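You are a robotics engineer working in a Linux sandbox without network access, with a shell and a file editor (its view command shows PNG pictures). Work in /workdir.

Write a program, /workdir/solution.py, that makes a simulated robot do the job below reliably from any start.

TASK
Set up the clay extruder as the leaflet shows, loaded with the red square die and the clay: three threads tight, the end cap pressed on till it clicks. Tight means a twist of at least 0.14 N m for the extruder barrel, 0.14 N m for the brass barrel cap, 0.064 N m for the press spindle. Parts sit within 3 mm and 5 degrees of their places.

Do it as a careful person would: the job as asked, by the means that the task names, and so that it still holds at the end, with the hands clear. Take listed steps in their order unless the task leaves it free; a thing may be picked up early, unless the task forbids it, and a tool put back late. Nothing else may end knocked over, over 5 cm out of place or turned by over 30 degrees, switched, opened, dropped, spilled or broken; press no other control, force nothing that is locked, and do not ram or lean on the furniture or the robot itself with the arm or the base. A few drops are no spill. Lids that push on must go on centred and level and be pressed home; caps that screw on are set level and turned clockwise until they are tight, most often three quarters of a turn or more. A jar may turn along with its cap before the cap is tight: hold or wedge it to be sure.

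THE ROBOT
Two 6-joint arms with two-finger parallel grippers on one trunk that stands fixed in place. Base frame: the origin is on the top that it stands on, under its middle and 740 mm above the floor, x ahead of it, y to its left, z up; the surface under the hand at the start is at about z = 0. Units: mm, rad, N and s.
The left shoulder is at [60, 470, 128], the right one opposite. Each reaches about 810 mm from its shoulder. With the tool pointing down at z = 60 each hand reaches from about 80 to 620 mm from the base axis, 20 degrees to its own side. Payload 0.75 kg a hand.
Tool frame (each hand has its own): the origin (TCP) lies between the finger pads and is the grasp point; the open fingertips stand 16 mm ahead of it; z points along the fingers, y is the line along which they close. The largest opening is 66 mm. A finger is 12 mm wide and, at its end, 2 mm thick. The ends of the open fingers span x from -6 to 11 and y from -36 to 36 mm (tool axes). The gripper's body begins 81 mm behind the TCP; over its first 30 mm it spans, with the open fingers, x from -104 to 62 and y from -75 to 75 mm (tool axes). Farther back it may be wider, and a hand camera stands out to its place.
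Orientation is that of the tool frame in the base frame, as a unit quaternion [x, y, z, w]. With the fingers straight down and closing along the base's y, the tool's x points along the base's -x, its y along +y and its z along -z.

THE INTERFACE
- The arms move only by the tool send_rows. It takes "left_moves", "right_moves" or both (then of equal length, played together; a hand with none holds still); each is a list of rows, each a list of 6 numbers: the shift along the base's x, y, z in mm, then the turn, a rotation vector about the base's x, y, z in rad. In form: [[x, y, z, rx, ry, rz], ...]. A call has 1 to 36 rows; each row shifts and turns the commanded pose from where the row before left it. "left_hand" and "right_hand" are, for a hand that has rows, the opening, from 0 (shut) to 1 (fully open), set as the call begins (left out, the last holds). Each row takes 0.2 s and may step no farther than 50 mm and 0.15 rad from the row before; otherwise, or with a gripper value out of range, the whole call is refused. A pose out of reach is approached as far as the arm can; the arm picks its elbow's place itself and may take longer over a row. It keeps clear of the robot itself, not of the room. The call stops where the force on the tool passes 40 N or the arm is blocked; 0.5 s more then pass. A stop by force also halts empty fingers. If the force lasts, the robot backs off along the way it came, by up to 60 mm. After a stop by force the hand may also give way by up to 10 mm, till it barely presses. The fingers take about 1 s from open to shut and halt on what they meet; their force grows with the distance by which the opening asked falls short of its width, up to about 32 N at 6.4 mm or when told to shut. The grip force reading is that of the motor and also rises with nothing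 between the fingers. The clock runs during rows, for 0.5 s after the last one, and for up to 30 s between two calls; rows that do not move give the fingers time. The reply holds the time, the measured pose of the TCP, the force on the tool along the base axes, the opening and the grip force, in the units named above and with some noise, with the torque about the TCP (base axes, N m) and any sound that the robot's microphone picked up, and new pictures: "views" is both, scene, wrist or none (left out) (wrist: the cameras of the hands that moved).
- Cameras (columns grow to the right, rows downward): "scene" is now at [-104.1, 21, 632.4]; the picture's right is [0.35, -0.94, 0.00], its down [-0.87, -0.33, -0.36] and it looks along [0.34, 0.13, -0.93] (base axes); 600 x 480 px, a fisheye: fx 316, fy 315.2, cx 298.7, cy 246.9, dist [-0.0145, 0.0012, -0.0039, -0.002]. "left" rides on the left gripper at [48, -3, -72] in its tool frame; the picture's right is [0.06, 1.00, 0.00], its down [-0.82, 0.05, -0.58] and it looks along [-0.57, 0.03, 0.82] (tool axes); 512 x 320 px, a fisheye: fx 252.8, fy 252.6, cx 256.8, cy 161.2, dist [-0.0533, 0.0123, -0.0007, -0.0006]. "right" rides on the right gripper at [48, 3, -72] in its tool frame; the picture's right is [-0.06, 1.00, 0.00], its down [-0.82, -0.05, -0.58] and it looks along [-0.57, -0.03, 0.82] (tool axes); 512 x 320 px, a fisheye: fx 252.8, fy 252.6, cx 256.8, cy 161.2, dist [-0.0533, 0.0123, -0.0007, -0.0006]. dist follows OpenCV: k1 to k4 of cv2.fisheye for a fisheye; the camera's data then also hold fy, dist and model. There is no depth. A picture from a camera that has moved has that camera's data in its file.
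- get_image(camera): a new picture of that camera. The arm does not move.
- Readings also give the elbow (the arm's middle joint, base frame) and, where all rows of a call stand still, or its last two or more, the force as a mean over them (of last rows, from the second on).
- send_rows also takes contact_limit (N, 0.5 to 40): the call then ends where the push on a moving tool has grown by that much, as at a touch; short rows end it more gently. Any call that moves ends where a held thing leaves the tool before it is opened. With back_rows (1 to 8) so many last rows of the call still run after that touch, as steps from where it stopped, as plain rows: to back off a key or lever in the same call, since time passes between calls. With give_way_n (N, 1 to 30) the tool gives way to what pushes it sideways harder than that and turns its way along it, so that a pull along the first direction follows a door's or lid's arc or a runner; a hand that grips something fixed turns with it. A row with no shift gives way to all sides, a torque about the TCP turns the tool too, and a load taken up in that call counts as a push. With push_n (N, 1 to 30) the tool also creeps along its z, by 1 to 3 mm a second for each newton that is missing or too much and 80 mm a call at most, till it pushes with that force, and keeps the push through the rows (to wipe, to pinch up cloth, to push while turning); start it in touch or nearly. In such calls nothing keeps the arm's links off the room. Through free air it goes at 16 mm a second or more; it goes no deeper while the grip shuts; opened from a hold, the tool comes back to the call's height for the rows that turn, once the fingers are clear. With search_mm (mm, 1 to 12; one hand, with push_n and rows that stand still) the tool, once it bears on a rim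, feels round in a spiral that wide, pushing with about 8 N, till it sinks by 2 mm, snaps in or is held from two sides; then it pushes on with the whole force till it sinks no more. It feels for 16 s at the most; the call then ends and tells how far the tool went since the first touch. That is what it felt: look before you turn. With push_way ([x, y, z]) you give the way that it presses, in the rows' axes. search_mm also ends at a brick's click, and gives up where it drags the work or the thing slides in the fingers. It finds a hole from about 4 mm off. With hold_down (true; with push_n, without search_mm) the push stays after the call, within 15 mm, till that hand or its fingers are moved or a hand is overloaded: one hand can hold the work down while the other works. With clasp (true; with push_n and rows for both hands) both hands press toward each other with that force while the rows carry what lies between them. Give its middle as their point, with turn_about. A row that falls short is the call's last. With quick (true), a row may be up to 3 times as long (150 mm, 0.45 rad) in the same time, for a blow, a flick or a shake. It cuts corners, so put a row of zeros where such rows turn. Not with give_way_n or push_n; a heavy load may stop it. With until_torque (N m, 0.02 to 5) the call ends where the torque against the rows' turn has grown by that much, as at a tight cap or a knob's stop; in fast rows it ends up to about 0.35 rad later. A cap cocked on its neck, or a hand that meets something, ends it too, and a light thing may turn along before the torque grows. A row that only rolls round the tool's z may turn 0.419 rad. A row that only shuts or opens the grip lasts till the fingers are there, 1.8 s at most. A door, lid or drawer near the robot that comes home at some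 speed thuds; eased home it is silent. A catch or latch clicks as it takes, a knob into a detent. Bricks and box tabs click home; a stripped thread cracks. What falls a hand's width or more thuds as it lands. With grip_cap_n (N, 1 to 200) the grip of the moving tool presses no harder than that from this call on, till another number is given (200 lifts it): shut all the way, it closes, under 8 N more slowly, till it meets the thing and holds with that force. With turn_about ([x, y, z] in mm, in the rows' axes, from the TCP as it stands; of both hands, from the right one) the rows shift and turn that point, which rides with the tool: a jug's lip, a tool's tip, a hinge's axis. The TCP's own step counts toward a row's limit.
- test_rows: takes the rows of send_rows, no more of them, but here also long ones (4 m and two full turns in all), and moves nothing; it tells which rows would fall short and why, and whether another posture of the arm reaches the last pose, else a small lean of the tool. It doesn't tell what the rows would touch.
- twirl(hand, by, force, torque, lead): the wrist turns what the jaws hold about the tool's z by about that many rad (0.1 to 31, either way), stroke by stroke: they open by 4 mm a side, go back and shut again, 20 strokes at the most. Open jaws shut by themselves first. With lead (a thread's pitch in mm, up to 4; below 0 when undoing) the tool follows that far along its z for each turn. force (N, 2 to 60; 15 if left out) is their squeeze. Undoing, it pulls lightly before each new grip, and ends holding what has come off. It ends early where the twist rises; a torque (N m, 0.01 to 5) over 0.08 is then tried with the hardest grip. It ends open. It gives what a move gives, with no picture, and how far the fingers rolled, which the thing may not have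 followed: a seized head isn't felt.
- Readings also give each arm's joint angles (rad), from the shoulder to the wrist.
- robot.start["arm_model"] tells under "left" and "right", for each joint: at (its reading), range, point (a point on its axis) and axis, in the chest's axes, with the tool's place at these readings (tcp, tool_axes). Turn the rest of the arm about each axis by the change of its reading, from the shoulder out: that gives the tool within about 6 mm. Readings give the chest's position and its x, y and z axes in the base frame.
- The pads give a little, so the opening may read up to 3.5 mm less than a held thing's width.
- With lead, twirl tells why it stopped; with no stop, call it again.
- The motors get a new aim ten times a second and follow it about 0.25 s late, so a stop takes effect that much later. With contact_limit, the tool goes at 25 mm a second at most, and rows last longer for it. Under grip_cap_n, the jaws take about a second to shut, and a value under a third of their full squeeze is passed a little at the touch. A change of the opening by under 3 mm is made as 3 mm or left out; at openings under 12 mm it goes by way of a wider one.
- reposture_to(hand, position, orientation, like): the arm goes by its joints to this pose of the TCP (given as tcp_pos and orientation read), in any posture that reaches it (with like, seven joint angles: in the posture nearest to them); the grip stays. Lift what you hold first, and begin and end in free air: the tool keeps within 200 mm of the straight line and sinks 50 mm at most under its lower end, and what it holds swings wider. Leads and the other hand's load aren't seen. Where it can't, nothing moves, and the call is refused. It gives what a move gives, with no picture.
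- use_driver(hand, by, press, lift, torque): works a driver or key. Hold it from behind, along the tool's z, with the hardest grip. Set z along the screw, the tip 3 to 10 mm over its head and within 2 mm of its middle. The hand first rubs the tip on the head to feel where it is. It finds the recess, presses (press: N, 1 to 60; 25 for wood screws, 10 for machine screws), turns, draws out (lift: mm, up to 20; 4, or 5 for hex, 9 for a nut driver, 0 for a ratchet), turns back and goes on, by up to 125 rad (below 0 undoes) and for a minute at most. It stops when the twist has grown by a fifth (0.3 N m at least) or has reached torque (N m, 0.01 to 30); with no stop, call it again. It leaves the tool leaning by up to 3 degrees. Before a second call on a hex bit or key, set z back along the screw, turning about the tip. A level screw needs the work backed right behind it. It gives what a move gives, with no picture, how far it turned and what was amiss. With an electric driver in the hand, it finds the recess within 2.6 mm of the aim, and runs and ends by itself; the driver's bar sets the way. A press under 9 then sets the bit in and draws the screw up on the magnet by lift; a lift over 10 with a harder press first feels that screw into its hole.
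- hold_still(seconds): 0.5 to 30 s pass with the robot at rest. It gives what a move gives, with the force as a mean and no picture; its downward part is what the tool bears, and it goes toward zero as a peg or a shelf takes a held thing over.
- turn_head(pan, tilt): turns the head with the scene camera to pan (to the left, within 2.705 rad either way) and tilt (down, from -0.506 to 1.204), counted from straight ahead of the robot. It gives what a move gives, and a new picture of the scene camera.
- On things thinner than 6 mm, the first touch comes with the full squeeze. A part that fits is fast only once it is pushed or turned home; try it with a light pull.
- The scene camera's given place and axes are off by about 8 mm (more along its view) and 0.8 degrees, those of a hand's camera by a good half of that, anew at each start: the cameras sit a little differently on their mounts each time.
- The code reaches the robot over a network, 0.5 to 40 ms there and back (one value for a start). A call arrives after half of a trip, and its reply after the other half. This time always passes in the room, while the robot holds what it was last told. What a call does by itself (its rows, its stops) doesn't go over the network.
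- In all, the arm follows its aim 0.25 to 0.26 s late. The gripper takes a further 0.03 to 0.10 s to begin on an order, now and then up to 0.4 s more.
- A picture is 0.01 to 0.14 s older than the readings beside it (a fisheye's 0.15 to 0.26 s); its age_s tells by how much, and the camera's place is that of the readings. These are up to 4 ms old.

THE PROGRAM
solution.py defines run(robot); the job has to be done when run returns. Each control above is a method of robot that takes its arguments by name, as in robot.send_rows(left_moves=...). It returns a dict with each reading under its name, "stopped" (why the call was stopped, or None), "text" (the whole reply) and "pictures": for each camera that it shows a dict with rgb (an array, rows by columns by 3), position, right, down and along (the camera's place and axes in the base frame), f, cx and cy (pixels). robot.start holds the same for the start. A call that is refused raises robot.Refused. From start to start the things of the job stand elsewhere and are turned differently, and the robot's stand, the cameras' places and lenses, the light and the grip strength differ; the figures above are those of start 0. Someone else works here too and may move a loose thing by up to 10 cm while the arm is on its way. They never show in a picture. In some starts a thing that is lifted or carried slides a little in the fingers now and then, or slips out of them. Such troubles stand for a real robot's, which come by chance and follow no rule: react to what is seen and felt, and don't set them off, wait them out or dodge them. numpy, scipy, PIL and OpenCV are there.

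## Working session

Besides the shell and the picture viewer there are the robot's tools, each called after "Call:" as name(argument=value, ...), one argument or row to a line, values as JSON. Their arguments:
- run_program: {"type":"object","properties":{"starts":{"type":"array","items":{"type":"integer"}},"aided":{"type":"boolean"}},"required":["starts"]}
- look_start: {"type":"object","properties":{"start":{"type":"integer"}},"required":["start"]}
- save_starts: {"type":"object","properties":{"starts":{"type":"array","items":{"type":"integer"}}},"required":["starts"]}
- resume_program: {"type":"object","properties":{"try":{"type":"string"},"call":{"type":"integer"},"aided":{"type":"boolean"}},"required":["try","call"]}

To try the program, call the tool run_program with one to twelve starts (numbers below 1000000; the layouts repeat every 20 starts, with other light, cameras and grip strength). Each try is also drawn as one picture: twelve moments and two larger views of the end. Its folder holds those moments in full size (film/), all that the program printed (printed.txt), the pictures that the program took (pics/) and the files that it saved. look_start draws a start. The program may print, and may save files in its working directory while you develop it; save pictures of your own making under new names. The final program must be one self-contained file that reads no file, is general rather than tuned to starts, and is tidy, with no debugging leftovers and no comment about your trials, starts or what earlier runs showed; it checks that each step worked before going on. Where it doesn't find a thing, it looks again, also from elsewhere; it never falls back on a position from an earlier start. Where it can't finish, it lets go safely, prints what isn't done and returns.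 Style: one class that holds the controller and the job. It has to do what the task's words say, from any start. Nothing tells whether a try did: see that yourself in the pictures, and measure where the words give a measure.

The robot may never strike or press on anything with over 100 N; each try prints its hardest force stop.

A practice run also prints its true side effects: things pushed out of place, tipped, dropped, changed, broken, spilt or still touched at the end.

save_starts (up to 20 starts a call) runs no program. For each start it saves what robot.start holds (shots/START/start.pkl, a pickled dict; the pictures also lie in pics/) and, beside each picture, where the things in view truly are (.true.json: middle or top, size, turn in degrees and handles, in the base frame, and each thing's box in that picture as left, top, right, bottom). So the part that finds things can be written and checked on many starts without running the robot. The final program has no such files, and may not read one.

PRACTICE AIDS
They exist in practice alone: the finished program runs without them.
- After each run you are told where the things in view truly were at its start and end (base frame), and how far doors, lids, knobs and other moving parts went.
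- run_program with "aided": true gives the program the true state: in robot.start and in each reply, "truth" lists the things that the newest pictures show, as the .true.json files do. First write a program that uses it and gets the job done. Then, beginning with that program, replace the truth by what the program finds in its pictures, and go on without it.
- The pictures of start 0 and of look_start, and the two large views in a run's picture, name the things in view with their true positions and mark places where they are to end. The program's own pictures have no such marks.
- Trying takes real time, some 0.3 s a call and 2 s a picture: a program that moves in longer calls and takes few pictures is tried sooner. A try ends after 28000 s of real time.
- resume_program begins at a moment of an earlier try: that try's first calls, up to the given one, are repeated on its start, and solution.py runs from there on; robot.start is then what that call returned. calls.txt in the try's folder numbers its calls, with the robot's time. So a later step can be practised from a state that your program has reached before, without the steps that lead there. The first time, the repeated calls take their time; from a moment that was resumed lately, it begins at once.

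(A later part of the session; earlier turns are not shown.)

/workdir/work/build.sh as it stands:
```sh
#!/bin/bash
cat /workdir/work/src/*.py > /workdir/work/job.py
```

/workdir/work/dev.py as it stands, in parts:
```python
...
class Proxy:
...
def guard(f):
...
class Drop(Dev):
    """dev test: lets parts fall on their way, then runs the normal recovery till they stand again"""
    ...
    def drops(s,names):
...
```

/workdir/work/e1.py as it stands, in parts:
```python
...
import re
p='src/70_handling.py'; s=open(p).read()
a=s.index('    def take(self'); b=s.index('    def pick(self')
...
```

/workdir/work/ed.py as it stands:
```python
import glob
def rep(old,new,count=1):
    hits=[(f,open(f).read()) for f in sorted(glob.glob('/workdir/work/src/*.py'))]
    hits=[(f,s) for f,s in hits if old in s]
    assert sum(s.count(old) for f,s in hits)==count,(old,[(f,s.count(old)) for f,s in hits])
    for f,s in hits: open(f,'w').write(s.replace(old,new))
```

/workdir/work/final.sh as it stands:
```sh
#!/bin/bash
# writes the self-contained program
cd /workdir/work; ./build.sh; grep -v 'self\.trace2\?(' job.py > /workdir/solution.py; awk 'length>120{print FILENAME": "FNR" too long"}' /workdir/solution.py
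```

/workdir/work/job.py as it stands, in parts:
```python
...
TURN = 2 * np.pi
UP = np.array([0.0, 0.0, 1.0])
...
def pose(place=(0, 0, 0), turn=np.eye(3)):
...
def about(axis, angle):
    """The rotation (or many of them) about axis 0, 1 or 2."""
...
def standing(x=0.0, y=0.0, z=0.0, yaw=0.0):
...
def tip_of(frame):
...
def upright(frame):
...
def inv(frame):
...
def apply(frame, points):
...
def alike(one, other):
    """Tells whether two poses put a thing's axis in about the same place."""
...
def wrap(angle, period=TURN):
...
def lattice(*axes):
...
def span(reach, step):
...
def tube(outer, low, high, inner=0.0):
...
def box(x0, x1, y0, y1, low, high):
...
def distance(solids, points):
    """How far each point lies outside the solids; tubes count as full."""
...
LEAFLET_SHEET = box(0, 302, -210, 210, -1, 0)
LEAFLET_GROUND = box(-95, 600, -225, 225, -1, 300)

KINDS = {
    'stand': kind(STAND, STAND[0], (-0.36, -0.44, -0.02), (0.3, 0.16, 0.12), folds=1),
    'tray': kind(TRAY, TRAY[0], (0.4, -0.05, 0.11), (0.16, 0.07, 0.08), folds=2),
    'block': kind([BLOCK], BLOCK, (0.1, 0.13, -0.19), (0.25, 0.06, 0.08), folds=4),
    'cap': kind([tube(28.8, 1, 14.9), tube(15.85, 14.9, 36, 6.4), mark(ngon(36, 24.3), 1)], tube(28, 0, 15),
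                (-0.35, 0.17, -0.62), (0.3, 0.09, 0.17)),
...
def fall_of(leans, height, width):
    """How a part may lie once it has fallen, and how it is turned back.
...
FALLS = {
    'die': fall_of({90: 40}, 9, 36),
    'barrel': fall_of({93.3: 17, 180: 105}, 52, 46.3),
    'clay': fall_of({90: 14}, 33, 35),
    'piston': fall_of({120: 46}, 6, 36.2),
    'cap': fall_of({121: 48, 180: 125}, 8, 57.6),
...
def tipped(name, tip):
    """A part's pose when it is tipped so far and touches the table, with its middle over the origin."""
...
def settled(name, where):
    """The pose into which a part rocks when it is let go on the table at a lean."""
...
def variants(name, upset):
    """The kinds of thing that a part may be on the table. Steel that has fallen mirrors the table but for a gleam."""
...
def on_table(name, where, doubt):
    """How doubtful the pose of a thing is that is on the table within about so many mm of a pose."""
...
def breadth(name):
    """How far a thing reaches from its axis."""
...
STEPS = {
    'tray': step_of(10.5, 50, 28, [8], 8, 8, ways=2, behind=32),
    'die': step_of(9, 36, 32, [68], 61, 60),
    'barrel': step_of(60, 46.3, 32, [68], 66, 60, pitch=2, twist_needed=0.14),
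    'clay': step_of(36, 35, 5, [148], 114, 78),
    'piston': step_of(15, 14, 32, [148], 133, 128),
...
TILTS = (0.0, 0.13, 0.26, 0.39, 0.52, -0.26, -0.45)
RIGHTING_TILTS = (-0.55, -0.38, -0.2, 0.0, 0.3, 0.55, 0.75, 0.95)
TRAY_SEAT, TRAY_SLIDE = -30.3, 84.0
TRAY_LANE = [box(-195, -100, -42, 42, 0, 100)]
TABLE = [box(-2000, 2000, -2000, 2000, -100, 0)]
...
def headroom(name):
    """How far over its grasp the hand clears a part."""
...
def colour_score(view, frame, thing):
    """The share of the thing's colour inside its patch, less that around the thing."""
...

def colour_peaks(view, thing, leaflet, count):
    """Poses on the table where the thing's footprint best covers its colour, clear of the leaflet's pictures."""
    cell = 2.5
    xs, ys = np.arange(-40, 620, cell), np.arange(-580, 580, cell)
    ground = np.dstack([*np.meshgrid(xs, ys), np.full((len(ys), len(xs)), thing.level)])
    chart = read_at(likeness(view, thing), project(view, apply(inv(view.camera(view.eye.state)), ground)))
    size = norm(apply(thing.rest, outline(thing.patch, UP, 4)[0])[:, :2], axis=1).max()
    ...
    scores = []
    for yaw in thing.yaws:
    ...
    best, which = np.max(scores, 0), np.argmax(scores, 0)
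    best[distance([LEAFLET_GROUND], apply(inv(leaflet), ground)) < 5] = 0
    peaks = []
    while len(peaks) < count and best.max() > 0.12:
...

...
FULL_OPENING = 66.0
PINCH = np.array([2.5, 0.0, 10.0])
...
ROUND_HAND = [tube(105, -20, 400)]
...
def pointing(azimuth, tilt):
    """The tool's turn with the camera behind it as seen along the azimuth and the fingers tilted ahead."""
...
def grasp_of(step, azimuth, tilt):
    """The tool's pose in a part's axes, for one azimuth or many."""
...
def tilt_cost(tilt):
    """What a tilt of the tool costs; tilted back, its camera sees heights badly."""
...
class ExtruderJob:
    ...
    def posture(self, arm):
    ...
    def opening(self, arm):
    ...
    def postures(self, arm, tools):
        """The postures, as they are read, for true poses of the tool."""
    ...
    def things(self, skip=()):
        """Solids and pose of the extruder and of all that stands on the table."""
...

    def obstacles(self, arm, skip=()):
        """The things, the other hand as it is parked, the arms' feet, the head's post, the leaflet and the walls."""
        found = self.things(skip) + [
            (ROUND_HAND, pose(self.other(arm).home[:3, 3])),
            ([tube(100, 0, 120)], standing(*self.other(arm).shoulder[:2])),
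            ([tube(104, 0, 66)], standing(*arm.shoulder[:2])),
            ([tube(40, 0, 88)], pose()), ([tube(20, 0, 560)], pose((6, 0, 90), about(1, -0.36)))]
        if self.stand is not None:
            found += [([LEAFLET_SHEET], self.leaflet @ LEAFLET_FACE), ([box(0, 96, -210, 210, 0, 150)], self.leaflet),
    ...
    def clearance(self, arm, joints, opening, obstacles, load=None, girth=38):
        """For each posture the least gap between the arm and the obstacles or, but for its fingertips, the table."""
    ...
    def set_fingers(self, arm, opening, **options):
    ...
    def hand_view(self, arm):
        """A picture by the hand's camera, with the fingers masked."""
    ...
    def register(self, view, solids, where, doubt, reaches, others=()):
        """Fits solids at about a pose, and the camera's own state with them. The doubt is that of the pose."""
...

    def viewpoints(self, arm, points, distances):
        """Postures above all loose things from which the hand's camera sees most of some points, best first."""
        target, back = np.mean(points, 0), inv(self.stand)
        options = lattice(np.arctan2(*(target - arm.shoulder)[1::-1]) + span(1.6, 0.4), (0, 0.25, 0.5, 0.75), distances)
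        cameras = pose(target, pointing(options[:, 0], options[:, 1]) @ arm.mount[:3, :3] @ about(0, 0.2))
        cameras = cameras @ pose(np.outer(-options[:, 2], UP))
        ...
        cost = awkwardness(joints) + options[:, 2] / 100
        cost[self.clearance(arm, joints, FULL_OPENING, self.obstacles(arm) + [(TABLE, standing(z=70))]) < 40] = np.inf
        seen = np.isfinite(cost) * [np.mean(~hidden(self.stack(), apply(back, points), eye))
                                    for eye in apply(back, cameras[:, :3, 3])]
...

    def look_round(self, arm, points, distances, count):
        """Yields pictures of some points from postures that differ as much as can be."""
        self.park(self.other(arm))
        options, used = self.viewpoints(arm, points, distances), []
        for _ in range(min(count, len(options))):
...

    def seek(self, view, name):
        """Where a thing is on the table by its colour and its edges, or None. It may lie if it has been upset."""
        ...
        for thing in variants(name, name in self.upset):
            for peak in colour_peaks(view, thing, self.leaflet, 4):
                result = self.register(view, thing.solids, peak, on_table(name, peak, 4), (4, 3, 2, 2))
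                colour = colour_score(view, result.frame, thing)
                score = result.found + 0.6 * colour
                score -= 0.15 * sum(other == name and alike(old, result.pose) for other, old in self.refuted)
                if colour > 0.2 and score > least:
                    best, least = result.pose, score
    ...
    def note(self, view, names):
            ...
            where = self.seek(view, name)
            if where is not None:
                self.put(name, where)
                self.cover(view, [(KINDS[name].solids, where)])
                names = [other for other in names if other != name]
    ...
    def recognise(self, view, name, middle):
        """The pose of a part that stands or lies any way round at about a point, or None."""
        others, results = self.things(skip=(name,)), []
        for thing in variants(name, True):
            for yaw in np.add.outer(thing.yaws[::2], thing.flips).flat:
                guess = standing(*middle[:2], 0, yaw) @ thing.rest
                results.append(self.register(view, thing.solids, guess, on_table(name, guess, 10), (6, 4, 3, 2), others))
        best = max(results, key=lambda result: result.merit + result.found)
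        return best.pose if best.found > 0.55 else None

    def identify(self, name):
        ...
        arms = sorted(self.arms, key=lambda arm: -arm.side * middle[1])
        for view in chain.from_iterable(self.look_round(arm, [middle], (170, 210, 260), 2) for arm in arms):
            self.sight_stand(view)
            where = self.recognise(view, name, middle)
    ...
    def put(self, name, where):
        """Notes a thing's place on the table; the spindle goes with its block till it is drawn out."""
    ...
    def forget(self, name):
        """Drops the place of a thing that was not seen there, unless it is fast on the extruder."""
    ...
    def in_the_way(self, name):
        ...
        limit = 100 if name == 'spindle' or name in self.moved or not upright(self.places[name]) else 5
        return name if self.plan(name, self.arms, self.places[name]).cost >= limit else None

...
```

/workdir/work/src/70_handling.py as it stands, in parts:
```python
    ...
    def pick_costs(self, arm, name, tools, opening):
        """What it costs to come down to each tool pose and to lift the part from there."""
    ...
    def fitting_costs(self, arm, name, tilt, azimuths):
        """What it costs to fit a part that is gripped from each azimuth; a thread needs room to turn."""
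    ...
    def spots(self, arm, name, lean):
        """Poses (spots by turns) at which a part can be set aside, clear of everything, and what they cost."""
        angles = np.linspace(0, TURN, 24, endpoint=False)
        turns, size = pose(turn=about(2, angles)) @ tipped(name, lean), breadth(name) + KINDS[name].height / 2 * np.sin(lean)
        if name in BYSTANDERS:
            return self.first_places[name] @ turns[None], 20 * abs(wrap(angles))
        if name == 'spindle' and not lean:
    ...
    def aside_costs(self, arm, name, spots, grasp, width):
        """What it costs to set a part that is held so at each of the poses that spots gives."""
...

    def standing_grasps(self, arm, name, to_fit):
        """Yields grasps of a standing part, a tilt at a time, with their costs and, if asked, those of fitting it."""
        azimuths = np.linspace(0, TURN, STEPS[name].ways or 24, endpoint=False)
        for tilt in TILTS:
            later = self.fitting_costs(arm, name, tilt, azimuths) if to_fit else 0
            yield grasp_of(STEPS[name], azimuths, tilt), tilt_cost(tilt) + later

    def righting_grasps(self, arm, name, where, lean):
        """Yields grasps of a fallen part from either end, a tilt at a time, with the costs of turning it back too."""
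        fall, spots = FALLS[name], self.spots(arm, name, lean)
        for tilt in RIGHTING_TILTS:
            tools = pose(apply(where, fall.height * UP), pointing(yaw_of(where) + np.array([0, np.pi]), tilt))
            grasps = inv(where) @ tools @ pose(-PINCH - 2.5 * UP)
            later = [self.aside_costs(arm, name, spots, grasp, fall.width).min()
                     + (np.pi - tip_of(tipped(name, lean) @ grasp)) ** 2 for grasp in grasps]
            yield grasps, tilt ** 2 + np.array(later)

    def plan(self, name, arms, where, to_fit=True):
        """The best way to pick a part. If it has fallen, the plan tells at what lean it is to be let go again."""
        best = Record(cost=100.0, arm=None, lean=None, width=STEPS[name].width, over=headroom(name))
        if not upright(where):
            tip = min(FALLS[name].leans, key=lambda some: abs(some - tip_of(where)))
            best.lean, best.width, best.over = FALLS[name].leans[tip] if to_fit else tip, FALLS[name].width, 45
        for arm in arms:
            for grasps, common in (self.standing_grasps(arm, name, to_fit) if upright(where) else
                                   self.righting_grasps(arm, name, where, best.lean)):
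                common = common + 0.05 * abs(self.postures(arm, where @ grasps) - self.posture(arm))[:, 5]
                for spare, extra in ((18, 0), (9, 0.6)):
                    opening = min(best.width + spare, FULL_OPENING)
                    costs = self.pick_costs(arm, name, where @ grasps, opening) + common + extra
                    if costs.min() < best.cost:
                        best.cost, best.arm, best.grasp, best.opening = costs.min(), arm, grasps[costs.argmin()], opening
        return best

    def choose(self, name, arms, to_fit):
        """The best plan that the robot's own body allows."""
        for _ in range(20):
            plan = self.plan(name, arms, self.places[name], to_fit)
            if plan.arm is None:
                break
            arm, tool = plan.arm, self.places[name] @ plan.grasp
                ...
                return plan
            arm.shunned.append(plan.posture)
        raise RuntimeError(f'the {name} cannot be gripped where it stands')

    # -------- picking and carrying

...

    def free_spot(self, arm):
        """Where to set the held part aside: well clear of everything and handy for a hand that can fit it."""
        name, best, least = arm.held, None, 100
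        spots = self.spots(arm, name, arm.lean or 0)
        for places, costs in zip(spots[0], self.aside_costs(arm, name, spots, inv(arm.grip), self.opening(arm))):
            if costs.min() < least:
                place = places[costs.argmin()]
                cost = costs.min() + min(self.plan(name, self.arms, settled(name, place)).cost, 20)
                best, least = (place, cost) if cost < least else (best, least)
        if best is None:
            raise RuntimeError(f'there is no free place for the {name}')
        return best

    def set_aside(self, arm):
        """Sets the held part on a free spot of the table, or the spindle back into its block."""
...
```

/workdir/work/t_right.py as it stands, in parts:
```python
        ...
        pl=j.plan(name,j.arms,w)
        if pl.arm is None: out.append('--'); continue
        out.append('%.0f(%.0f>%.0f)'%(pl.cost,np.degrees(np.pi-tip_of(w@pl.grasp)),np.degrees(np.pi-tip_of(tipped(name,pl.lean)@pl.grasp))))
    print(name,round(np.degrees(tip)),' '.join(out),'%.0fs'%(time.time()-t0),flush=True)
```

```bash
cd /workdir/work; cat > e5.py <<'E'
from ed import rep
# open fingers, closer looks
rep('''    def viewpoints(self, arm, points, distances):
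        """Postures above all loose things from which the hand's camera sees most of some points, best first."""''',
'''    def viewpoints(self, arm, points, distances, floor):
        """Postures well above a height from which the hand's camera sees most of some points, best first."""''')
rep('''        options = lattice(np.arctan2(*(target - arm.shoulder)[1::-1]) + span(1.6, 0.4), (0, 0.25, 0.5, 0.75), distances)
''','''        azimuths = np.arctan2(*(target - arm.shoulder)[1::-1]) + span(1.6, 0.4)
        options = lattice(azimuths, (0, 0.25, 0.5, 0.75), distances)
''')
rep('''        cost[self.clearance(arm, joints, FULL_OPENING, self.obstacles(arm) + [(TABLE, standing(z=70))]) < 40] = np.inf
''','''        obstacles = self.obstacles(arm) + [(TABLE, standing(z=floor))]
        cost[self.clearance(arm, joints, FULL_OPENING, obstacles) < 40] = np.inf
''')
rep('''    def look_round(self, arm, points, distances, count):''','''    def look_round(self, arm, points, distances, count, floor=70):''')
rep('''self.viewpoints(arm, points, distances), []''','''self.viewpoints(arm, points, distances, floor), []''')
rep('''                continue
            yield self.hand_view(arm)
''','''                continue
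            if self.opening(arm) < FULL_OPENING - 3:
                self.set_fingers(arm, FULL_OPENING)
            yield self.hand_view(arm)
''')
# fixtures
rep('''    def obstacles(self, arm, skip=()):
        """The things, the other hand as it is parked, the arms' feet, the head's post, the leaflet and the walls."""
        found = self.things(skip) + [
            (ROUND_HAND, pose(self.other(arm).home[:3, 3])),
            ([tube(100, 0, 120)], standing(*self.other(arm).shoulder[:2])),
            ([tube(104, 0, 66)], standing(*arm.shoulder[:2])),
            ([tube(40, 0, 88)], pose()), ([tube(20, 0, 560)], pose((6, 0, 90), about(1, -0.36)))]
''','''    def body(self):
        """The arms' feet and the head's post."""
        feet = [([tube(104, 0, 66)], standing(*arm.shoulder[:2])) for arm in self.arms]
        return feet + [([tube(40, 0, 88)], pose()), ([tube(20, 0, 560)], pose((6, 0, 90), about(1, -0.36)))]

    def obstacles(self, arm, skip=()):
        """The things, the robot's body, the other arm as it is parked, the leaflet and the walls."""
        other = self.other(arm)
        found = self.things(skip) + self.body() + [
            (ROUND_HAND, pose(other.home[:3, 3])), ([tube(100, 0, 120)], standing(*other.shoulder[:2]))]
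''')
rep('''def colour_peaks(view, thing, leaflet, count):
    """Poses on the table where the thing's footprint best covers its colour, clear of the leaflet's pictures."""''',
'''def colour_peaks(view, thing, barred, count):
    """Poses on the table where the thing's footprint best covers its colour, clear of some barred solids."""''')
rep('''    best[distance([LEAFLET_GROUND], apply(inv(leaflet), ground)) < 5] = 0
''','''    for solids, where in barred:
        best[distance(solids, apply(inv(where), ground)) < 16] = 0
''')
rep("LEAFLET_GROUND = box(-95, 600, -225, 225, -1, 300)","LEAFLET_GROUND = [box(-84, 600, -225, 225, -1, 300)]")
rep('''            for peak in colour_peaks(view, thing, self.leaflet, 4):''','''            for peak in colour_peaks(view, thing, self.body() + [(LEAFLET_GROUND, self.leaflet)], 4):''')
rep('''        others, results = self.things(skip=(name,)), []
        for thing in variants(name, True):
            for yaw in np.add.outer(thing.yaws[::2], thing.flips).flat:
                guess = standing(*middle[:2], 0, yaw) @ thing.rest
                results.append(self.register(view, thing.solids, guess, on_table(name, guess, 10), (6, 4, 3, 2), others))
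        best = max(results, key=lambda result: result.merit + result.found)
        return best.pose if best.found > 0.55 else None
''','''        others, best, least = self.things(skip=(name,)), None, 0
        for thing in variants(name, True):
            for yaw in np.add.outer(thing.yaws[::2], thing.flips).flat:
                guess = standing(*middle[:2], 0, yaw) @ thing.rest
                result = self.register(view, thing.solids, guess, on_table(name, guess, 10), (6, 4, 3, 2), others)
                score = result.merit + result.found + 0.1 * upright(guess) - self.distrust(name, result.pose)
                if result.found > 0.55 and score > least and colour_score(view, result.frame, thing) > 0.1:
                    best, least = result.pose, score
        return best
''')
rep('''                score = result.found + 0.6 * colour
                score -= 0.15 * sum(other == name and alike(old, result.pose) for other, old in self.refuted)
''','''                score = result.found + 0.6 * colour - self.distrust(name, result.pose)
''')
rep('''    def seek(self, view, name):''','''    def distrust(self, name, where):
        """What speaks against a thing's pose: that it was taken to be so before, and was not."""
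        return 0.15 * sum(other == name and alike(old, where) for other, old in self.refuted)

    def seek(self, view, name):''')
rep('''        for view in chain.from_iterable(self.look_round(arm, [middle], (170, 210, 260), 2) for arm in arms):
''','''        looks = (self.look_round(arm, [middle], (130, 160, 200, 250), 2, 2 * middle[2]) for arm in arms)
        for view in chain.from_iterable(looks):
''')
rep("'piston': fall_of({120: 46}, 6, 36.2)","'piston': fall_of({120: 46, 90: 30}, 6, 36.2)")
E
python3 e5.py; grep -n "colour_peaks\|LEAFLET_GROUND" *.py | grep -v "^job\|^e[0-9]"; cat t_right.py t_survey.py t_rec.py off.py
```

```text
t_lie.py:15:        for peak in colour_peaks(v,thing,j.leaflet,4):
t_survey.py:12:            for peak in colour_peaks(view,thing,s.leaflet,4):
from off import *
import job
rng=np.random.default_rng(0)
job.JOINT_RANGE[:,3]=(-float(sys.argv[1]),float(sys.argv[1]))
for name in sys.argv[2].split(','):
  name=name.replace('_',' ')
  for tip in FALLS[name].leans:
    out=[]; t0=time.time()
    for k in range(int(sys.argv[3])):
        j=make([0,3,5,11,12,6,9,14][k%8]); j.leaflet=standing(650,0) if j.leaflet is None else j.leaflet
        for n in ORDER:
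            w=j.places.pop(n)
            if n==name: break
            j.fitted[n]=standing(*resting(n)[:2,3],STEPS[n].seat)
        while True:
            p=j.stand[:3,3]+np.r_[rng.normal(0,1,2)*(100,150),0]-(50,0,0)
            if min(distance(s,apply(inv(w),p+4*UP)) for s,w in j.obstacles(j.arms[0]))>KINDS[name].height/2+10 and p[0]<480: break
        w=standing(*p[:2],0,rng.uniform(0,TURN))@tipped(name,tip); j.places[name]=w
        pl=j.plan(name,j.arms,w)
        if pl.arm is None: out.append('--'); continue
        out.append('%.0f(%.0f>%.0f)'%(pl.cost,np.degrees(np.pi-tip_of(w@pl.grasp)),np.degrees(np.pi-tip_of(tipped(name,pl.lean)@pl.grasp))))
    print(name,round(np.degrees(tip)),' '.join(out),'%.0fs'%(time.time()-t0),flush=True)
from off import *
import glob,job
class R:
    def __init__(s,st,views): s.start=st; s.views=views
    def turn_head(s,pan,tilt): s.k=[0,.6,-.6].index(pan)%len(s.views); s.n=getattr(s,'n',0)+1; return s.views[s.k][0]
    def get_image(s,**k): return s.views[s.k][1]
class J(ExtruderJob):
    def seek(s,view,name):
        thing=KINDS[name]; t=s.T.get(TN.get(name,name))
        if t and s.stand is not None and DET:
            c=s.T['round die']['centre']; M=standing(c[0]+100,c[1]-200)@inv(s.stand)
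            for peak in colour_peaks(view,thing,s.leaflet,4):
                r=s.register(view,thing.solids,peak,on_table(name,4),(4,3,2,2)); col=colour_score(view,r.frame,thing)
                print('D',s.s,name,int(norm((M@r.pose)[:2,3]-t['centre'][:2])<14),round(r.found,2),round(col,2),round(r.seen),(M@r.pose)[:2,3])
        return super().seek(view,name)
DET=len(sys.argv)>2
def test(f):
    s=int(f.split('start')[1].split('/')[0]); T=TR[str(s%20)]; d=pickle.load(open(f,'rb'))
    if 'scene.pkl' in f:
        st=pickle.load(open(f'/workdir/shots/{s}/start.pkl','rb')); st={**st,**{k:v for k,v in d.items() if k.startswith(('left_','right_'))}}; r=R(st,[(st,d)])
    else: r=R(*d)
    j=J(r); j.T=T; j.s=s; t0=time.time(); j.survey()
    c=T['round die']['centre']; M=standing(c[0]+100,c[1]-200)@inv(j.stand)
    e={n:norm((M@w)[:2,3]-T[TN.get(n,n)]['centre'][:2]) for n,w in j.places.items()}
    print(s,f'{time.time()-t0:.0f}s pans',r.n,'missing',j.missing(),'bad',{n:(M@j.places[n])[:2,3] for n,x in e.items() if x>12},'max %.0f'%max(x for x in e.values() if x<=12),'leaf',(M@j.leaflet)[:2,3]-T['leaflet']['centre'][:2] if 'leaflet' in T else '',flush=True)
F=sorted(glob.glob('/workdir/runs/005*/scene.pkl')+glob.glob('/workdir/runs/025*/heads.pkl'))
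if __name__=='__main__':
    for f in F[int(sys.argv[1])::2]: test(f)
from off import *
import job,glob,re
# recognise() on dumped hand views
def view_of(f,j):
    d=pickle.load(open(f,'rb')); h,w=d['rgb'].shape[:2]
    v=make_view(dict(rgb=d['rgb'],f=d['focal'][0],fy=d['focal'][1],cx=d['middle'][0],cy=d['middle'][1],dist=d['bend'],right=[1,0,0],down=[0,1,0],along=[0,0,1],position=[0,0,0]))
    v.mask=np.unpackbits(d['mask'])[:h*w].reshape(h,w).copy(); v.eye=Record(state=np.zeros(6),cov=np.diag([.7,.7,.7,.004,.004,.004])**2); v.camera=lambda s:d['cam']@twist(s); v.rgb=d['rgb']; return v
C=[('033_start0',70,'barrel',(413,294),93),('033_start0',92,'barrel',(413,294),93),('033_start6',343,'barrel',(318,93),93),('033_start6',100,'cap',(284,123),180),('033_start6',133,'cap',(411,263),180),('033_start0',283,'cap',(330,220),121),('033_start6',167,'cap',(382,-176),121),('033_start0',303,'cap',(222,148),0),('033_start0',361,'spindle',(437,-109),84),('033_start6',242,'spindle',(470,-254),84),('033_start8',106,'die',(152,239),90),('033_start8',132,'die',(138,-52),0),('033_start0',118,'barrel',(131,-140),0),('033_start6',69,'clay',(275,175),0),('033_start6',69,'spindle',(330,120),None),('033_start0',92,'spindle',(440,230),None),('033_start0',92,'cap',(440,230),None),('033_start0',92,'end cap',(440,230),None)]
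rng=np.random.default_rng(1)
for folder,n,name,m,tip in C[int(sys.argv[1])::2]:
    j=make(0); j.places={}; j.stand=None
    v=view_of(f'/workdir/runs/{folder}/f{n:04d}_1.pkl',j); rs=[]; reg=j.register
    j.register=lambda *a:(rs.append(reg(*a)),rs[-1])[1]
    t0=time.time(); w=j.recognise(v,name,np.r_[m,0]+rng.normal(0,9,3)); rs.sort(key=lambda r:-r.found-r.merit)
    key=lambda r:(round(np.degrees(tip_of(r.pose))/30),round(np.cos(yaw_of(r.pose)-yaw_of(rs[0].pose))))
    alt=[r for r in rs if key(r)!=key(rs[0])][:1]
    print(folder[4:],n,name,tip,'|',*['%s tip %.0f yaw %.0f f%.2f m%.2f |'%(apply(r.pose,KINDS[name].height/2*UP)[:2]-m,np.degrees(tip_of(r.pose)),np.degrees(yaw_of(r.pose)),r.found,r.merit) for r in rs[:1]+alt],'%.0fs'%(time.time()-t0),flush=True)
import sys,pickle,json,time
from job import *
np.set_printoptions(precision=1,suppress=True,linewidth=220)
TN={'tray':'catch tray','block':'spindle block','cap':'brass barrel cap','wheel':'hand wheel','barrel':'extruder barrel','clay':'terracotta clay roll','die':'square die','spindle':'press spindle'}
TR=json.load(open('/workdir/work/truth.json'))
def make(s):
    st=pickle.load(open(f'/workdir/shots/{s}/start.pkl','rb'))
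    j=ExtruderJob(Record(start=st)); T=TR[str(s)]
    c=T['round die']['centre']; j.stand=standing(c[0]+100,c[1]-200)
    for n in KINDS:
        t=T.get(TN.get(n,n))
        if t: j.places[n]=standing(t['centre'][0],t['centre'][1],6*(n=='spindle'),np.radians(t['yaw']+90*(n=='tray')))
    t=T.get('leaflet')
    if t: j.leaflet=standing(t['centre'][0],t['centre'][1],0,np.radians(t['yaw']+90))
    for a in j.arms:
        j.reply=dict(j.reply); P=pose((300,400*a.side,240),pointing(-.3*a.side,0))
        j.reply[a.name+'_tcp_pos']=P[:3,3]; j.reply[a.name+'_orientation']=Rotation.from_matrix(P[:3,:3]).as_quat()
    return j
def at(folder,label):
    j=make(int(folder.split('start')[1])%20); j.__dict__.update(pickle.load(open(f'/workdir/runs/{folder}/ck_{label}.pkl','rb'))[1]); return j
```

```bash
cd /workdir/work; cat > e6.py <<'E'
from ed import rep
s=open('src/70_handling.py').read()
a=s.index("    def standing_grasps"); b=s.index("    def choose")
s=s[:a]+'''    def standing_grasps(self, arm, name, to_fit):
        """Grasps of a standing part and what they cost, if asked with the cost of fitting it."""
        azimuths = np.linspace(0, TURN, STEPS[name].ways or 24, endpoint=False)
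        costs = np.repeat(tilt_cost(np.array(TILTS)), len(azimuths))
        if to_fit:
            costs += np.concatenate([self.fitting_costs(arm, name, tilt, azimuths) for tilt in TILTS])
        return np.concatenate([grasp_of(STEPS[name], azimuths, tilt) for tilt in TILTS]), costs

    def righting_grasps(self, arm, name, tip, lean):
        """Grasps of a fallen part from either end, and what it costs to turn it back to a lean with each."""
        fall, spots, lying = FALLS[name], self.spots(arm, name, lean), tipped(name, tip)
        azimuths, tilts = lattice((0, np.pi), RIGHTING_TILTS).T
        grasps = inv(lying) @ pose(apply(lying, fall.height * UP), pointing(azimuths, tilts)) @ pose(-PINCH - 2.5 * UP)
        later = [self.aside_costs(arm, name, spots, grasp, fall.width).min()
                 + (np.pi - tip_of(tipped(name, lean) @ grasp)) ** 2 for grasp in grasps]
        return grasps, tilts ** 2 + later

    def plans(self, name, arms, places, to_fit=True):
        """Yields the best way to pick a part at each of some poses that are all tipped alike.

        If it has fallen, the plan tells at what lean it is to be let go again.
        """
        if upright(places[0]):
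            lean, width, over = None, STEPS[name].width, headroom(name)
            options = [self.standing_grasps(arm, name, to_fit) for arm in arms]
        else:
            tip = min(FALLS[name].leans, key=lambda some: abs(some - tip_of(places[0])))
            lean, width, over = FALLS[name].leans[tip] if to_fit else tip, FALLS[name].width, 45
            options = [self.righting_grasps(arm, name, tip, lean) for arm in arms]
        for where in places:
            best = Record(cost=100.0, arm=None, lean=lean, width=width, over=over)
            for arm, (grasps, later) in zip(arms, options):
                grasps, later = grasps[later < best.cost], later[later < best.cost]
                later = later + 0.05 * abs(self.postures(arm, where @ grasps) - self.posture(arm))[:, 5]
                for spare, extra in ((18, 0), (9, 0.6)):
                    opening = min(width + spare, FULL_OPENING)
                    costs = self.pick_costs(arm, name, where @ grasps, opening) + later + extra
                    if (costs < best.cost).any():
                        best.arm, best.grasp = arm, grasps[costs.argmin()]
                        best.cost, best.opening = costs.min(), opening
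            yield best

    def plan(self, name, arms, to_fit=True):
        return next(self.plans(name, arms, [self.places[name]], to_fit))

'''+s[b:]
a=s.index("    def free_spot"); b=s.index("    def set_aside")
s=s[:a]+'''    def free_spot(self, arm):
        """Where to set the held part aside: well clear of everything, and so that a hand can go on with it."""
        name, spots = arm.held, self.spots(arm, arm.held, arm.lean or 0)
        alike_turns = len(ASIDE_TURNS) if upright(settled(name, spots[0][0, 0])) else 3
        costs = self.aside_costs(arm, name, spots, inv(arm.grip), self.opening(arm)).reshape(-1, alike_turns)
        fine = costs.min(1) < 100
        if not fine.any():
            raise RuntimeError(f'there is no free place for the {name}')
        places = spots[0].reshape(-1, alike_turns, 4, 4)[fine, costs[fine].argmin(1)]
        plans = self.plans(name, self.arms, [settled(name, place) for place in places])
        return places[np.argmin(costs[fine].min(1) + [min(plan.cost, 20) for plan in plans])]

'''+s[b:]
open('src/70_handling.py','w').write(s)
rep("plan = self.plan(name, arms, self.places[name], to_fit)","plan = self.plan(name, arms, to_fit)")
rep("self.plan(name, self.arms, self.places[name]).cost","self.plan(name, self.arms).cost")
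rep('''        angles = np.linspace(0, TURN, 24, endpoint=False)
        turns, size = pose(turn=about(2, angles)) @ tipped(name, lean), breadth(name) + KINDS[name].height / 2 * np.sin(lean)
''','''        turns = pose(turn=about(2, ASIDE_TURNS)) @ tipped(name, lean)
        size = breadth(name) + KINDS[name].height / 2 * np.sin(lean)
''')
rep("20 * abs(wrap(angles))","20 * abs(wrap(ASIDE_TURNS))")
rep("TRAY_SEAT, TRAY_SLIDE =","ASIDE_TURNS = np.linspace(0, TURN, 24, endpoint=False)\nTRAY_SEAT, TRAY_SLIDE =")
rep('''            if where is not None:
                return self.put(name, where)
''','''            if where is not None:
                return self.put(name, self.handiest(name, where) if tip_of(where) > 3 else where)
''')
rep('''    def choose(self, name, arms, to_fit):''','''    def handiest(self, name, where):
        """A round part that stands on its head may be taken to have any turn: the one at which it is best gripped."""
        places = where @ pose(turn=about(2, ASIDE_TURNS[:12]))
        return places[np.argmin([plan.cost for plan in self.plans(name, self.arms, places)])]

    def choose(self, name, arms, to_fit):''')
rep('''            arm.shunned.append(plan.posture)
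        raise RuntimeError(f'the {name} cannot be gripped where it stands')''','''            arm.shunned.append(plan.posture)
        if name in self.upset and len(arms) > 1:
            self.forget(name)
        raise RuntimeError(f'the {name} cannot be gripped where it stands')''')
E
python3 e6.py; ./build.sh; sed -i 's/pl=j.plan(name,j.arms,w)/w=j.handiest(name,w) if tip>3 else w; j.places[name]=w; pl=j.plan(name,j.arms)/' t_right.py; sed -i 's/colour_peaks(view,thing,s.leaflet,4)/colour_peaks(view,thing,[],4)/' t_survey.py; export OMP_NUM_THREADS=1 OPENBLAS_NUM_THREADS=1; (python3 t_right.py 1.3 barrel,cap,piston 10 > r1.txt 2>&1 &) ; python3 t_right.py 1.3 spindle,end_cap,die,clay 10; cat r1.txt
```

```text
spindle 84 2(32>52) 2(32>52) 3(17>67) 4(17>67) 2(32>52) 4(17>67) 2(32>52) 3(32>52) 2(32>52) 2(32>52) 2s
spindle 0 3(30>30) 1(7>7) 1(7>7) 1(0>0) 0(0>0) 1(7>7) 2(15>15) 1(7>7) 3(30>30) 1(7>7) 2s
end cap 90 1(17>40) 1(32>25) 1(32>25) 1(17>40) 1(17>40) 1(32>25) 1(32>25) 1(32>25) 3(11>46) 1(17>40) 23s
end cap 180 1(32>33) 1(32>33) 1(32>33) 1(22>43) 1(32>33) 1(32>33) 1(32>33) 1(32>33) 1(32>33) 1(32>33) 44s
die 90 0(22>28) 1(17>33) 1(17>33) 1(22>28) 1(17>33) 1(32>18) 0(17>33) 0(22>28) 1(17>33) 0(17>33) 26s
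clay 90 2(32>44) 1(32>44) 2(32>44) 3(11>65) 1(32>44) 2(22>54) 2(32>44) 1(32>44) 1(32>44) 1(32>44) 14s
barrel 93 1(17>59) 1(32>45) 2(17>59) 1(17>59) 2(22>55) 2(32>45) 1(17>59) 1(32>45) 1(32>45) 1(32>45) 15s
barrel 180 1(43>32) 1(32>43) 1(32>43) 2(32>43) 1(32>43) 2(32>43) 2(32>43) 1(32>43) 1(32>43) 1(32>43) 35s
cap 121 1(32>41) 1(32>41) 2(32>41) 2(32>41) 2(32>41) 1(32>41) 1(32>41) 2(32>41) 1(32>41) 1(32>41) 17s
```

```bash
cd /workdir/work; cat r1.txt | tail -3; cat ../solution.py; ./final.sh; cp ../solution.py final_v1.py
```

```text
barrel 180 1(43>32) 1(32>43) 1(32>43) 2(32>43) 1(32>43) 2(32>43) 2(32>43) 1(32>43) 1(32>43) 1(32>43) 35s
cap 121 1(32>41) 1(32>41) 2(32>41) 2(32>41) 2(32>41) 1(32>41) 1(32>41) 2(32>41) 1(32>41) 1(32>41) 17s
cap 180 1(32>23) 0(32>23) 1(17>38) 1(17>38) 1(22>33) 1(17>38) 1(17>38) 1(17>38) 0(32>23) 1(17>38) 48s
import sys; sys.path.insert(0,'/workdir/work')
from dev import *
def run(robot):
    guard(lambda: Drop(Proxy(robot)).drops(['barrel','clay','spindle','piston','end cap','tray','wheel']))
/workdir/solution.py: 1624 too long
/workdir/solution.py: 1749 too long
/workdir/solution.py: 1791 too long
```

```bash
cd /workdir/work; cat > dropsol.sh <<'E'
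#!/bin/bash
cd /workdir/work; ./build.sh; cat > /workdir/solution.py <<F
import sys; sys.path.insert(0,'/workdir/work')
from dev import *
def run(robot):
    guard(lambda: Drop(Proxy(robot)).drops($1))
F
E
chmod +x dropsol.sh; ./dropsol.sh "['barrel','cap','spindle','piston','end cap','die']"
```

```text
(no output)
```

Call:
run_program(
  starts=[1,16,7,10],
  aided=true,
)

```text
start 1: the program ran to its end; ended at 876 s after 428 calls; force stops 0; side effects: none; picture: runs/035_start1/film.png
truly, at the start (base frame, mm): catch tray middle [144.0, 117.0, 9.0], turned 73.0 degrees; square die middle [208.0, -134.0, 9.0], turned -69.0 degrees; terracotta clay roll middle [415.0, 202.0, 25.0], turned -61.0 degrees; piston middle [442.0, 137.0, 16.0], turned 45.0 degrees; hand wheel middle [484.0, -289.0, 7.0], turned 161.0 degrees; extruder barrel middle [341.0, 272.0, 44.0], turned 76.0 degrees; brass barrel cap middle [147.0, -333.0, 18.0], turned 125.0 degrees; press spindle middle [445.0, -102.0, 51.0], turned -84.0 degrees; end cap middle [126.0, -131.0, 8.0], turned -121.0 degrees; round die middle [250.0, 180.0, 9.0], turned -90.0 degrees; spindle block middle [445.0, -102.0, 16.0], turned -84.0 degrees; leaflet middle [626.0, 91.0, 133.0], turned -91.0 degrees; triangle die middle [250.0, 320.0, 9.0], turned -90.0 degrees
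truly, at the end (base frame, mm): catch tray middle [144.0, 117.0, 9.0], turned 73.0 degrees; square die middle [208.0, -134.0, 9.0], turned -69.0 degrees; terracotta clay roll middle [415.0, 202.0, 25.0], turned -61.0 degrees; piston middle [442.0, 84.0, 16.0], turned 43.0 degrees; hand wheel middle [484.0, -289.0, 7.0], turned 161.0 degrees; extruder barrel middle [126.0, -204.0, 44.0], turned -115.0 degrees; brass barrel cap middle [200.0, -375.0, 18.0], turned 131.0 degrees; press spindle middle [445.0, -100.0, 51.0], turned -9.0 degrees; end cap middle [317.0, 127.0, 8.0], turned -17.0 degrees; triangle die middle [255.0, 320.0, 9.0], turned 30.0 degrees; round die middle [250.0, 180.0, 9.0], turned -90.0 degrees; spindle block middle [445.0, -99.0, 16.0], turned -84.0 degrees

start 16: the program ran to its end; ended at 807 s after 410 calls; force stops 0; side effects: none; picture: runs/035_start16/film.png
truly, at the start (base frame, mm): catch tray middle [132.0, -1.0, 9.0], turned -6.0 degrees; square die middle [498.0, 105.0, 9.0], turned -171.0 degrees; terracotta clay roll middle [320.0, 211.0, 25.0], turned -53.0 degrees; piston middle [339.0, -371.0, 16.0], turned -75.0 degrees; hand wheel middle [258.0, -234.0, 7.0], turned 161.0 degrees; extruder barrel middle [443.0, 241.0, 44.0], turned 93.0 degrees; brass barrel cap middle [158.0, -266.0, 18.0], turned -102.0 degrees; press spindle middle [263.0, -125.0, 51.0], turned -99.0 degrees; end cap middle [206.0, 47.0, 8.0], turned 148.0 degrees; round die middle [250.0, 180.0, 9.0], turned -90.0 degrees; spindle block middle [263.0, -125.0, 16.0], turned -99.0 degrees; triangle die middle [250.0, 320.0, 9.0], turned -90.0 degrees; leaflet middle [644.0, -73.0, 133.0], turned -88.0 degrees
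truly, at the end (base frame, mm): catch tray middle [132.0, -1.0, 9.0], turned -6.0 degrees; square die middle [455.0, 54.0, 9.0], turned -173.0 degrees; terracotta clay roll middle [320.0, 211.0, 25.0], turned -53.0 degrees; piston middle [409.0, -404.0, 16.0], turned -68.0 degrees; hand wheel middle [258.0, -234.0, 7.0], turned 161.0 degrees; extruder barrel middle [130.0, 211.0, 44.0], turned 116.0 degrees; brass barrel cap middle [174.0, -192.0, 18.0], turned -98.0 degrees; press spindle middle [307.0, -64.0, 53.0], turned -102.0 degrees; end cap middle [373.0, -180.0, 8.0], turned 61.0 degrees; triangle die middle [250.0, 320.0, 9.0], turned -90.0 degrees; round die middle [250.0, 180.0, 9.0], turned -90.0 degrees; spindle block middle [262.0, -127.0, 16.0], turned -99.0 degrees

start 7: the program ran to its end; ended at 1476 s after 641 calls; force stops 0; side effects: none; picture: runs/035_start7/film.png
truly, at the start (base frame, mm): catch tray middle [174.0, 62.0, 9.0], turned -178.0 degrees; square die middle [403.0, 356.0, 9.0], turned 36.0 degrees; terracotta clay roll middle [397.0, 125.0, 25.0], turned -157.0 degrees; piston middle [186.0, -129.0, 16.0], turned -165.0 degrees; hand wheel middle [456.0, -395.0, 7.0], turned 28.0 degrees; extruder barrel middle [314.0, 100.0, 44.0], turned -104.0 degrees; brass barrel cap middle [59.0, -165.0, 18.0], turned -163.0 degrees; press spindle middle [396.0, -166.0, 51.0], turned -88.0 degrees; end cap middle [288.0, -199.0, 8.0], turned -21.0 degrees; round die middle [250.0, 180.0, 9.0], turned -90.0 degrees; spindle block middle [396.0, -166.0, 16.0], turned -88.0 degrees; leaflet middle [584.0, -104.0, 133.0], turned -86.0 degrees; triangle die middle [250.0, 320.0, 9.0], turned -90.0 degrees
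truly, at the end (base frame, mm): catch tray middle [174.0, 62.0, 9.0], turned -178.0 degrees; square die middle [465.0, 220.0, 9.0], turned 27.0 degrees; terracotta clay roll middle [397.0, 125.0, 25.0], turned -157.0 degrees; piston middle [271.0, -46.0, 24.0], turned -179.0 degrees; hand wheel middle [456.0, -395.0, 7.0], turned 28.0 degrees; extruder barrel middle [124.0, -207.0, 44.0], turned 85.0 degrees; brass barrel cap middle [145.0, -66.0, 18.0], turned -164.0 degrees; press spindle middle [396.0, -166.0, 51.0], turned -139.0 degrees; end cap middle [281.0, -153.0, 8.0], turned -25.0 degrees; triangle die middle [250.0, 320.0, 9.0], turned -90.0 degrees; round die middle [251.0, 177.0, 9.0], turned -66.0 degrees; spindle block middle [396.0, -167.0, 16.0], turned -88.0 degrees; leaflet middle [584.0, -104.0, 133.0], turned -86.0 degrees

start 10: the program ran to its end; ended at 541 s after 280 calls; force stops 0; side effects: none; picture: runs/035_start10/film.png
truly, at the start (base frame, mm): catch tray middle [433.0, -43.0, 9.0], turned 164.0 degrees; square die middle [160.0, 245.0, 9.0], turned -97.0 degrees; terracotta clay roll middle [437.0, 242.0, 25.0], turned 41.0 degrees; piston middle [452.0, 116.0, 16.0], turned 172.0 degrees; hand wheel middle [118.0, -123.0, 7.0], turned 128.0 degrees; extruder barrel middle [298.0, 159.0, 44.0], turned -73.0 degrees; brass barrel cap middle [415.0, -298.0, 18.0], turned 70.0 degrees; press spindle middle [290.0, -155.0, 51.0], turned -77.0 degrees; end cap middle [167.0, -21.0, 8.0], turned -100.0 degrees; spindle block middle [290.0, -155.0, 16.0], turned -77.0 degrees; round die middle [250.0, 230.0, 9.0], turned -90.0 degrees; leaflet middle [662.0, 25.0, 133.0], turned -89.0 degrees; triangle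 die middle [250.0, 370.0, 9.0], turned -90.0 degrees
truly, at the end (base frame, mm): catch tray middle [433.0, -43.0, 9.0], turned 164.0 degrees; square die middle [204.0, 220.0, 9.0], turned -71.0 degrees; terracotta clay roll middle [437.0, 242.0, 25.0], turned 41.0 degrees; piston middle [453.0, 80.0, 16.0], turned 149.0 degrees; hand wheel middle [118.0, -123.0, 7.0], turned 128.0 degrees; extruder barrel middle [110.0, 265.0, 44.0], turned 157.0 degrees; brass barrel cap middle [442.0, -205.0, 18.0], turned 85.0 degrees; press spindle middle [290.0, -155.0, 51.0], turned -77.0 degrees; end cap middle [191.0, -179.0, 8.0], turned 14.0 degrees; triangle die middle [250.0, 370.0, 9.0], turned -90.0 degrees; round die middle [239.0, 234.0, 9.0], turned -92.0 degrees; spindle block middle [290.0, -155.0, 16.0], turned -77.0 degrees
```

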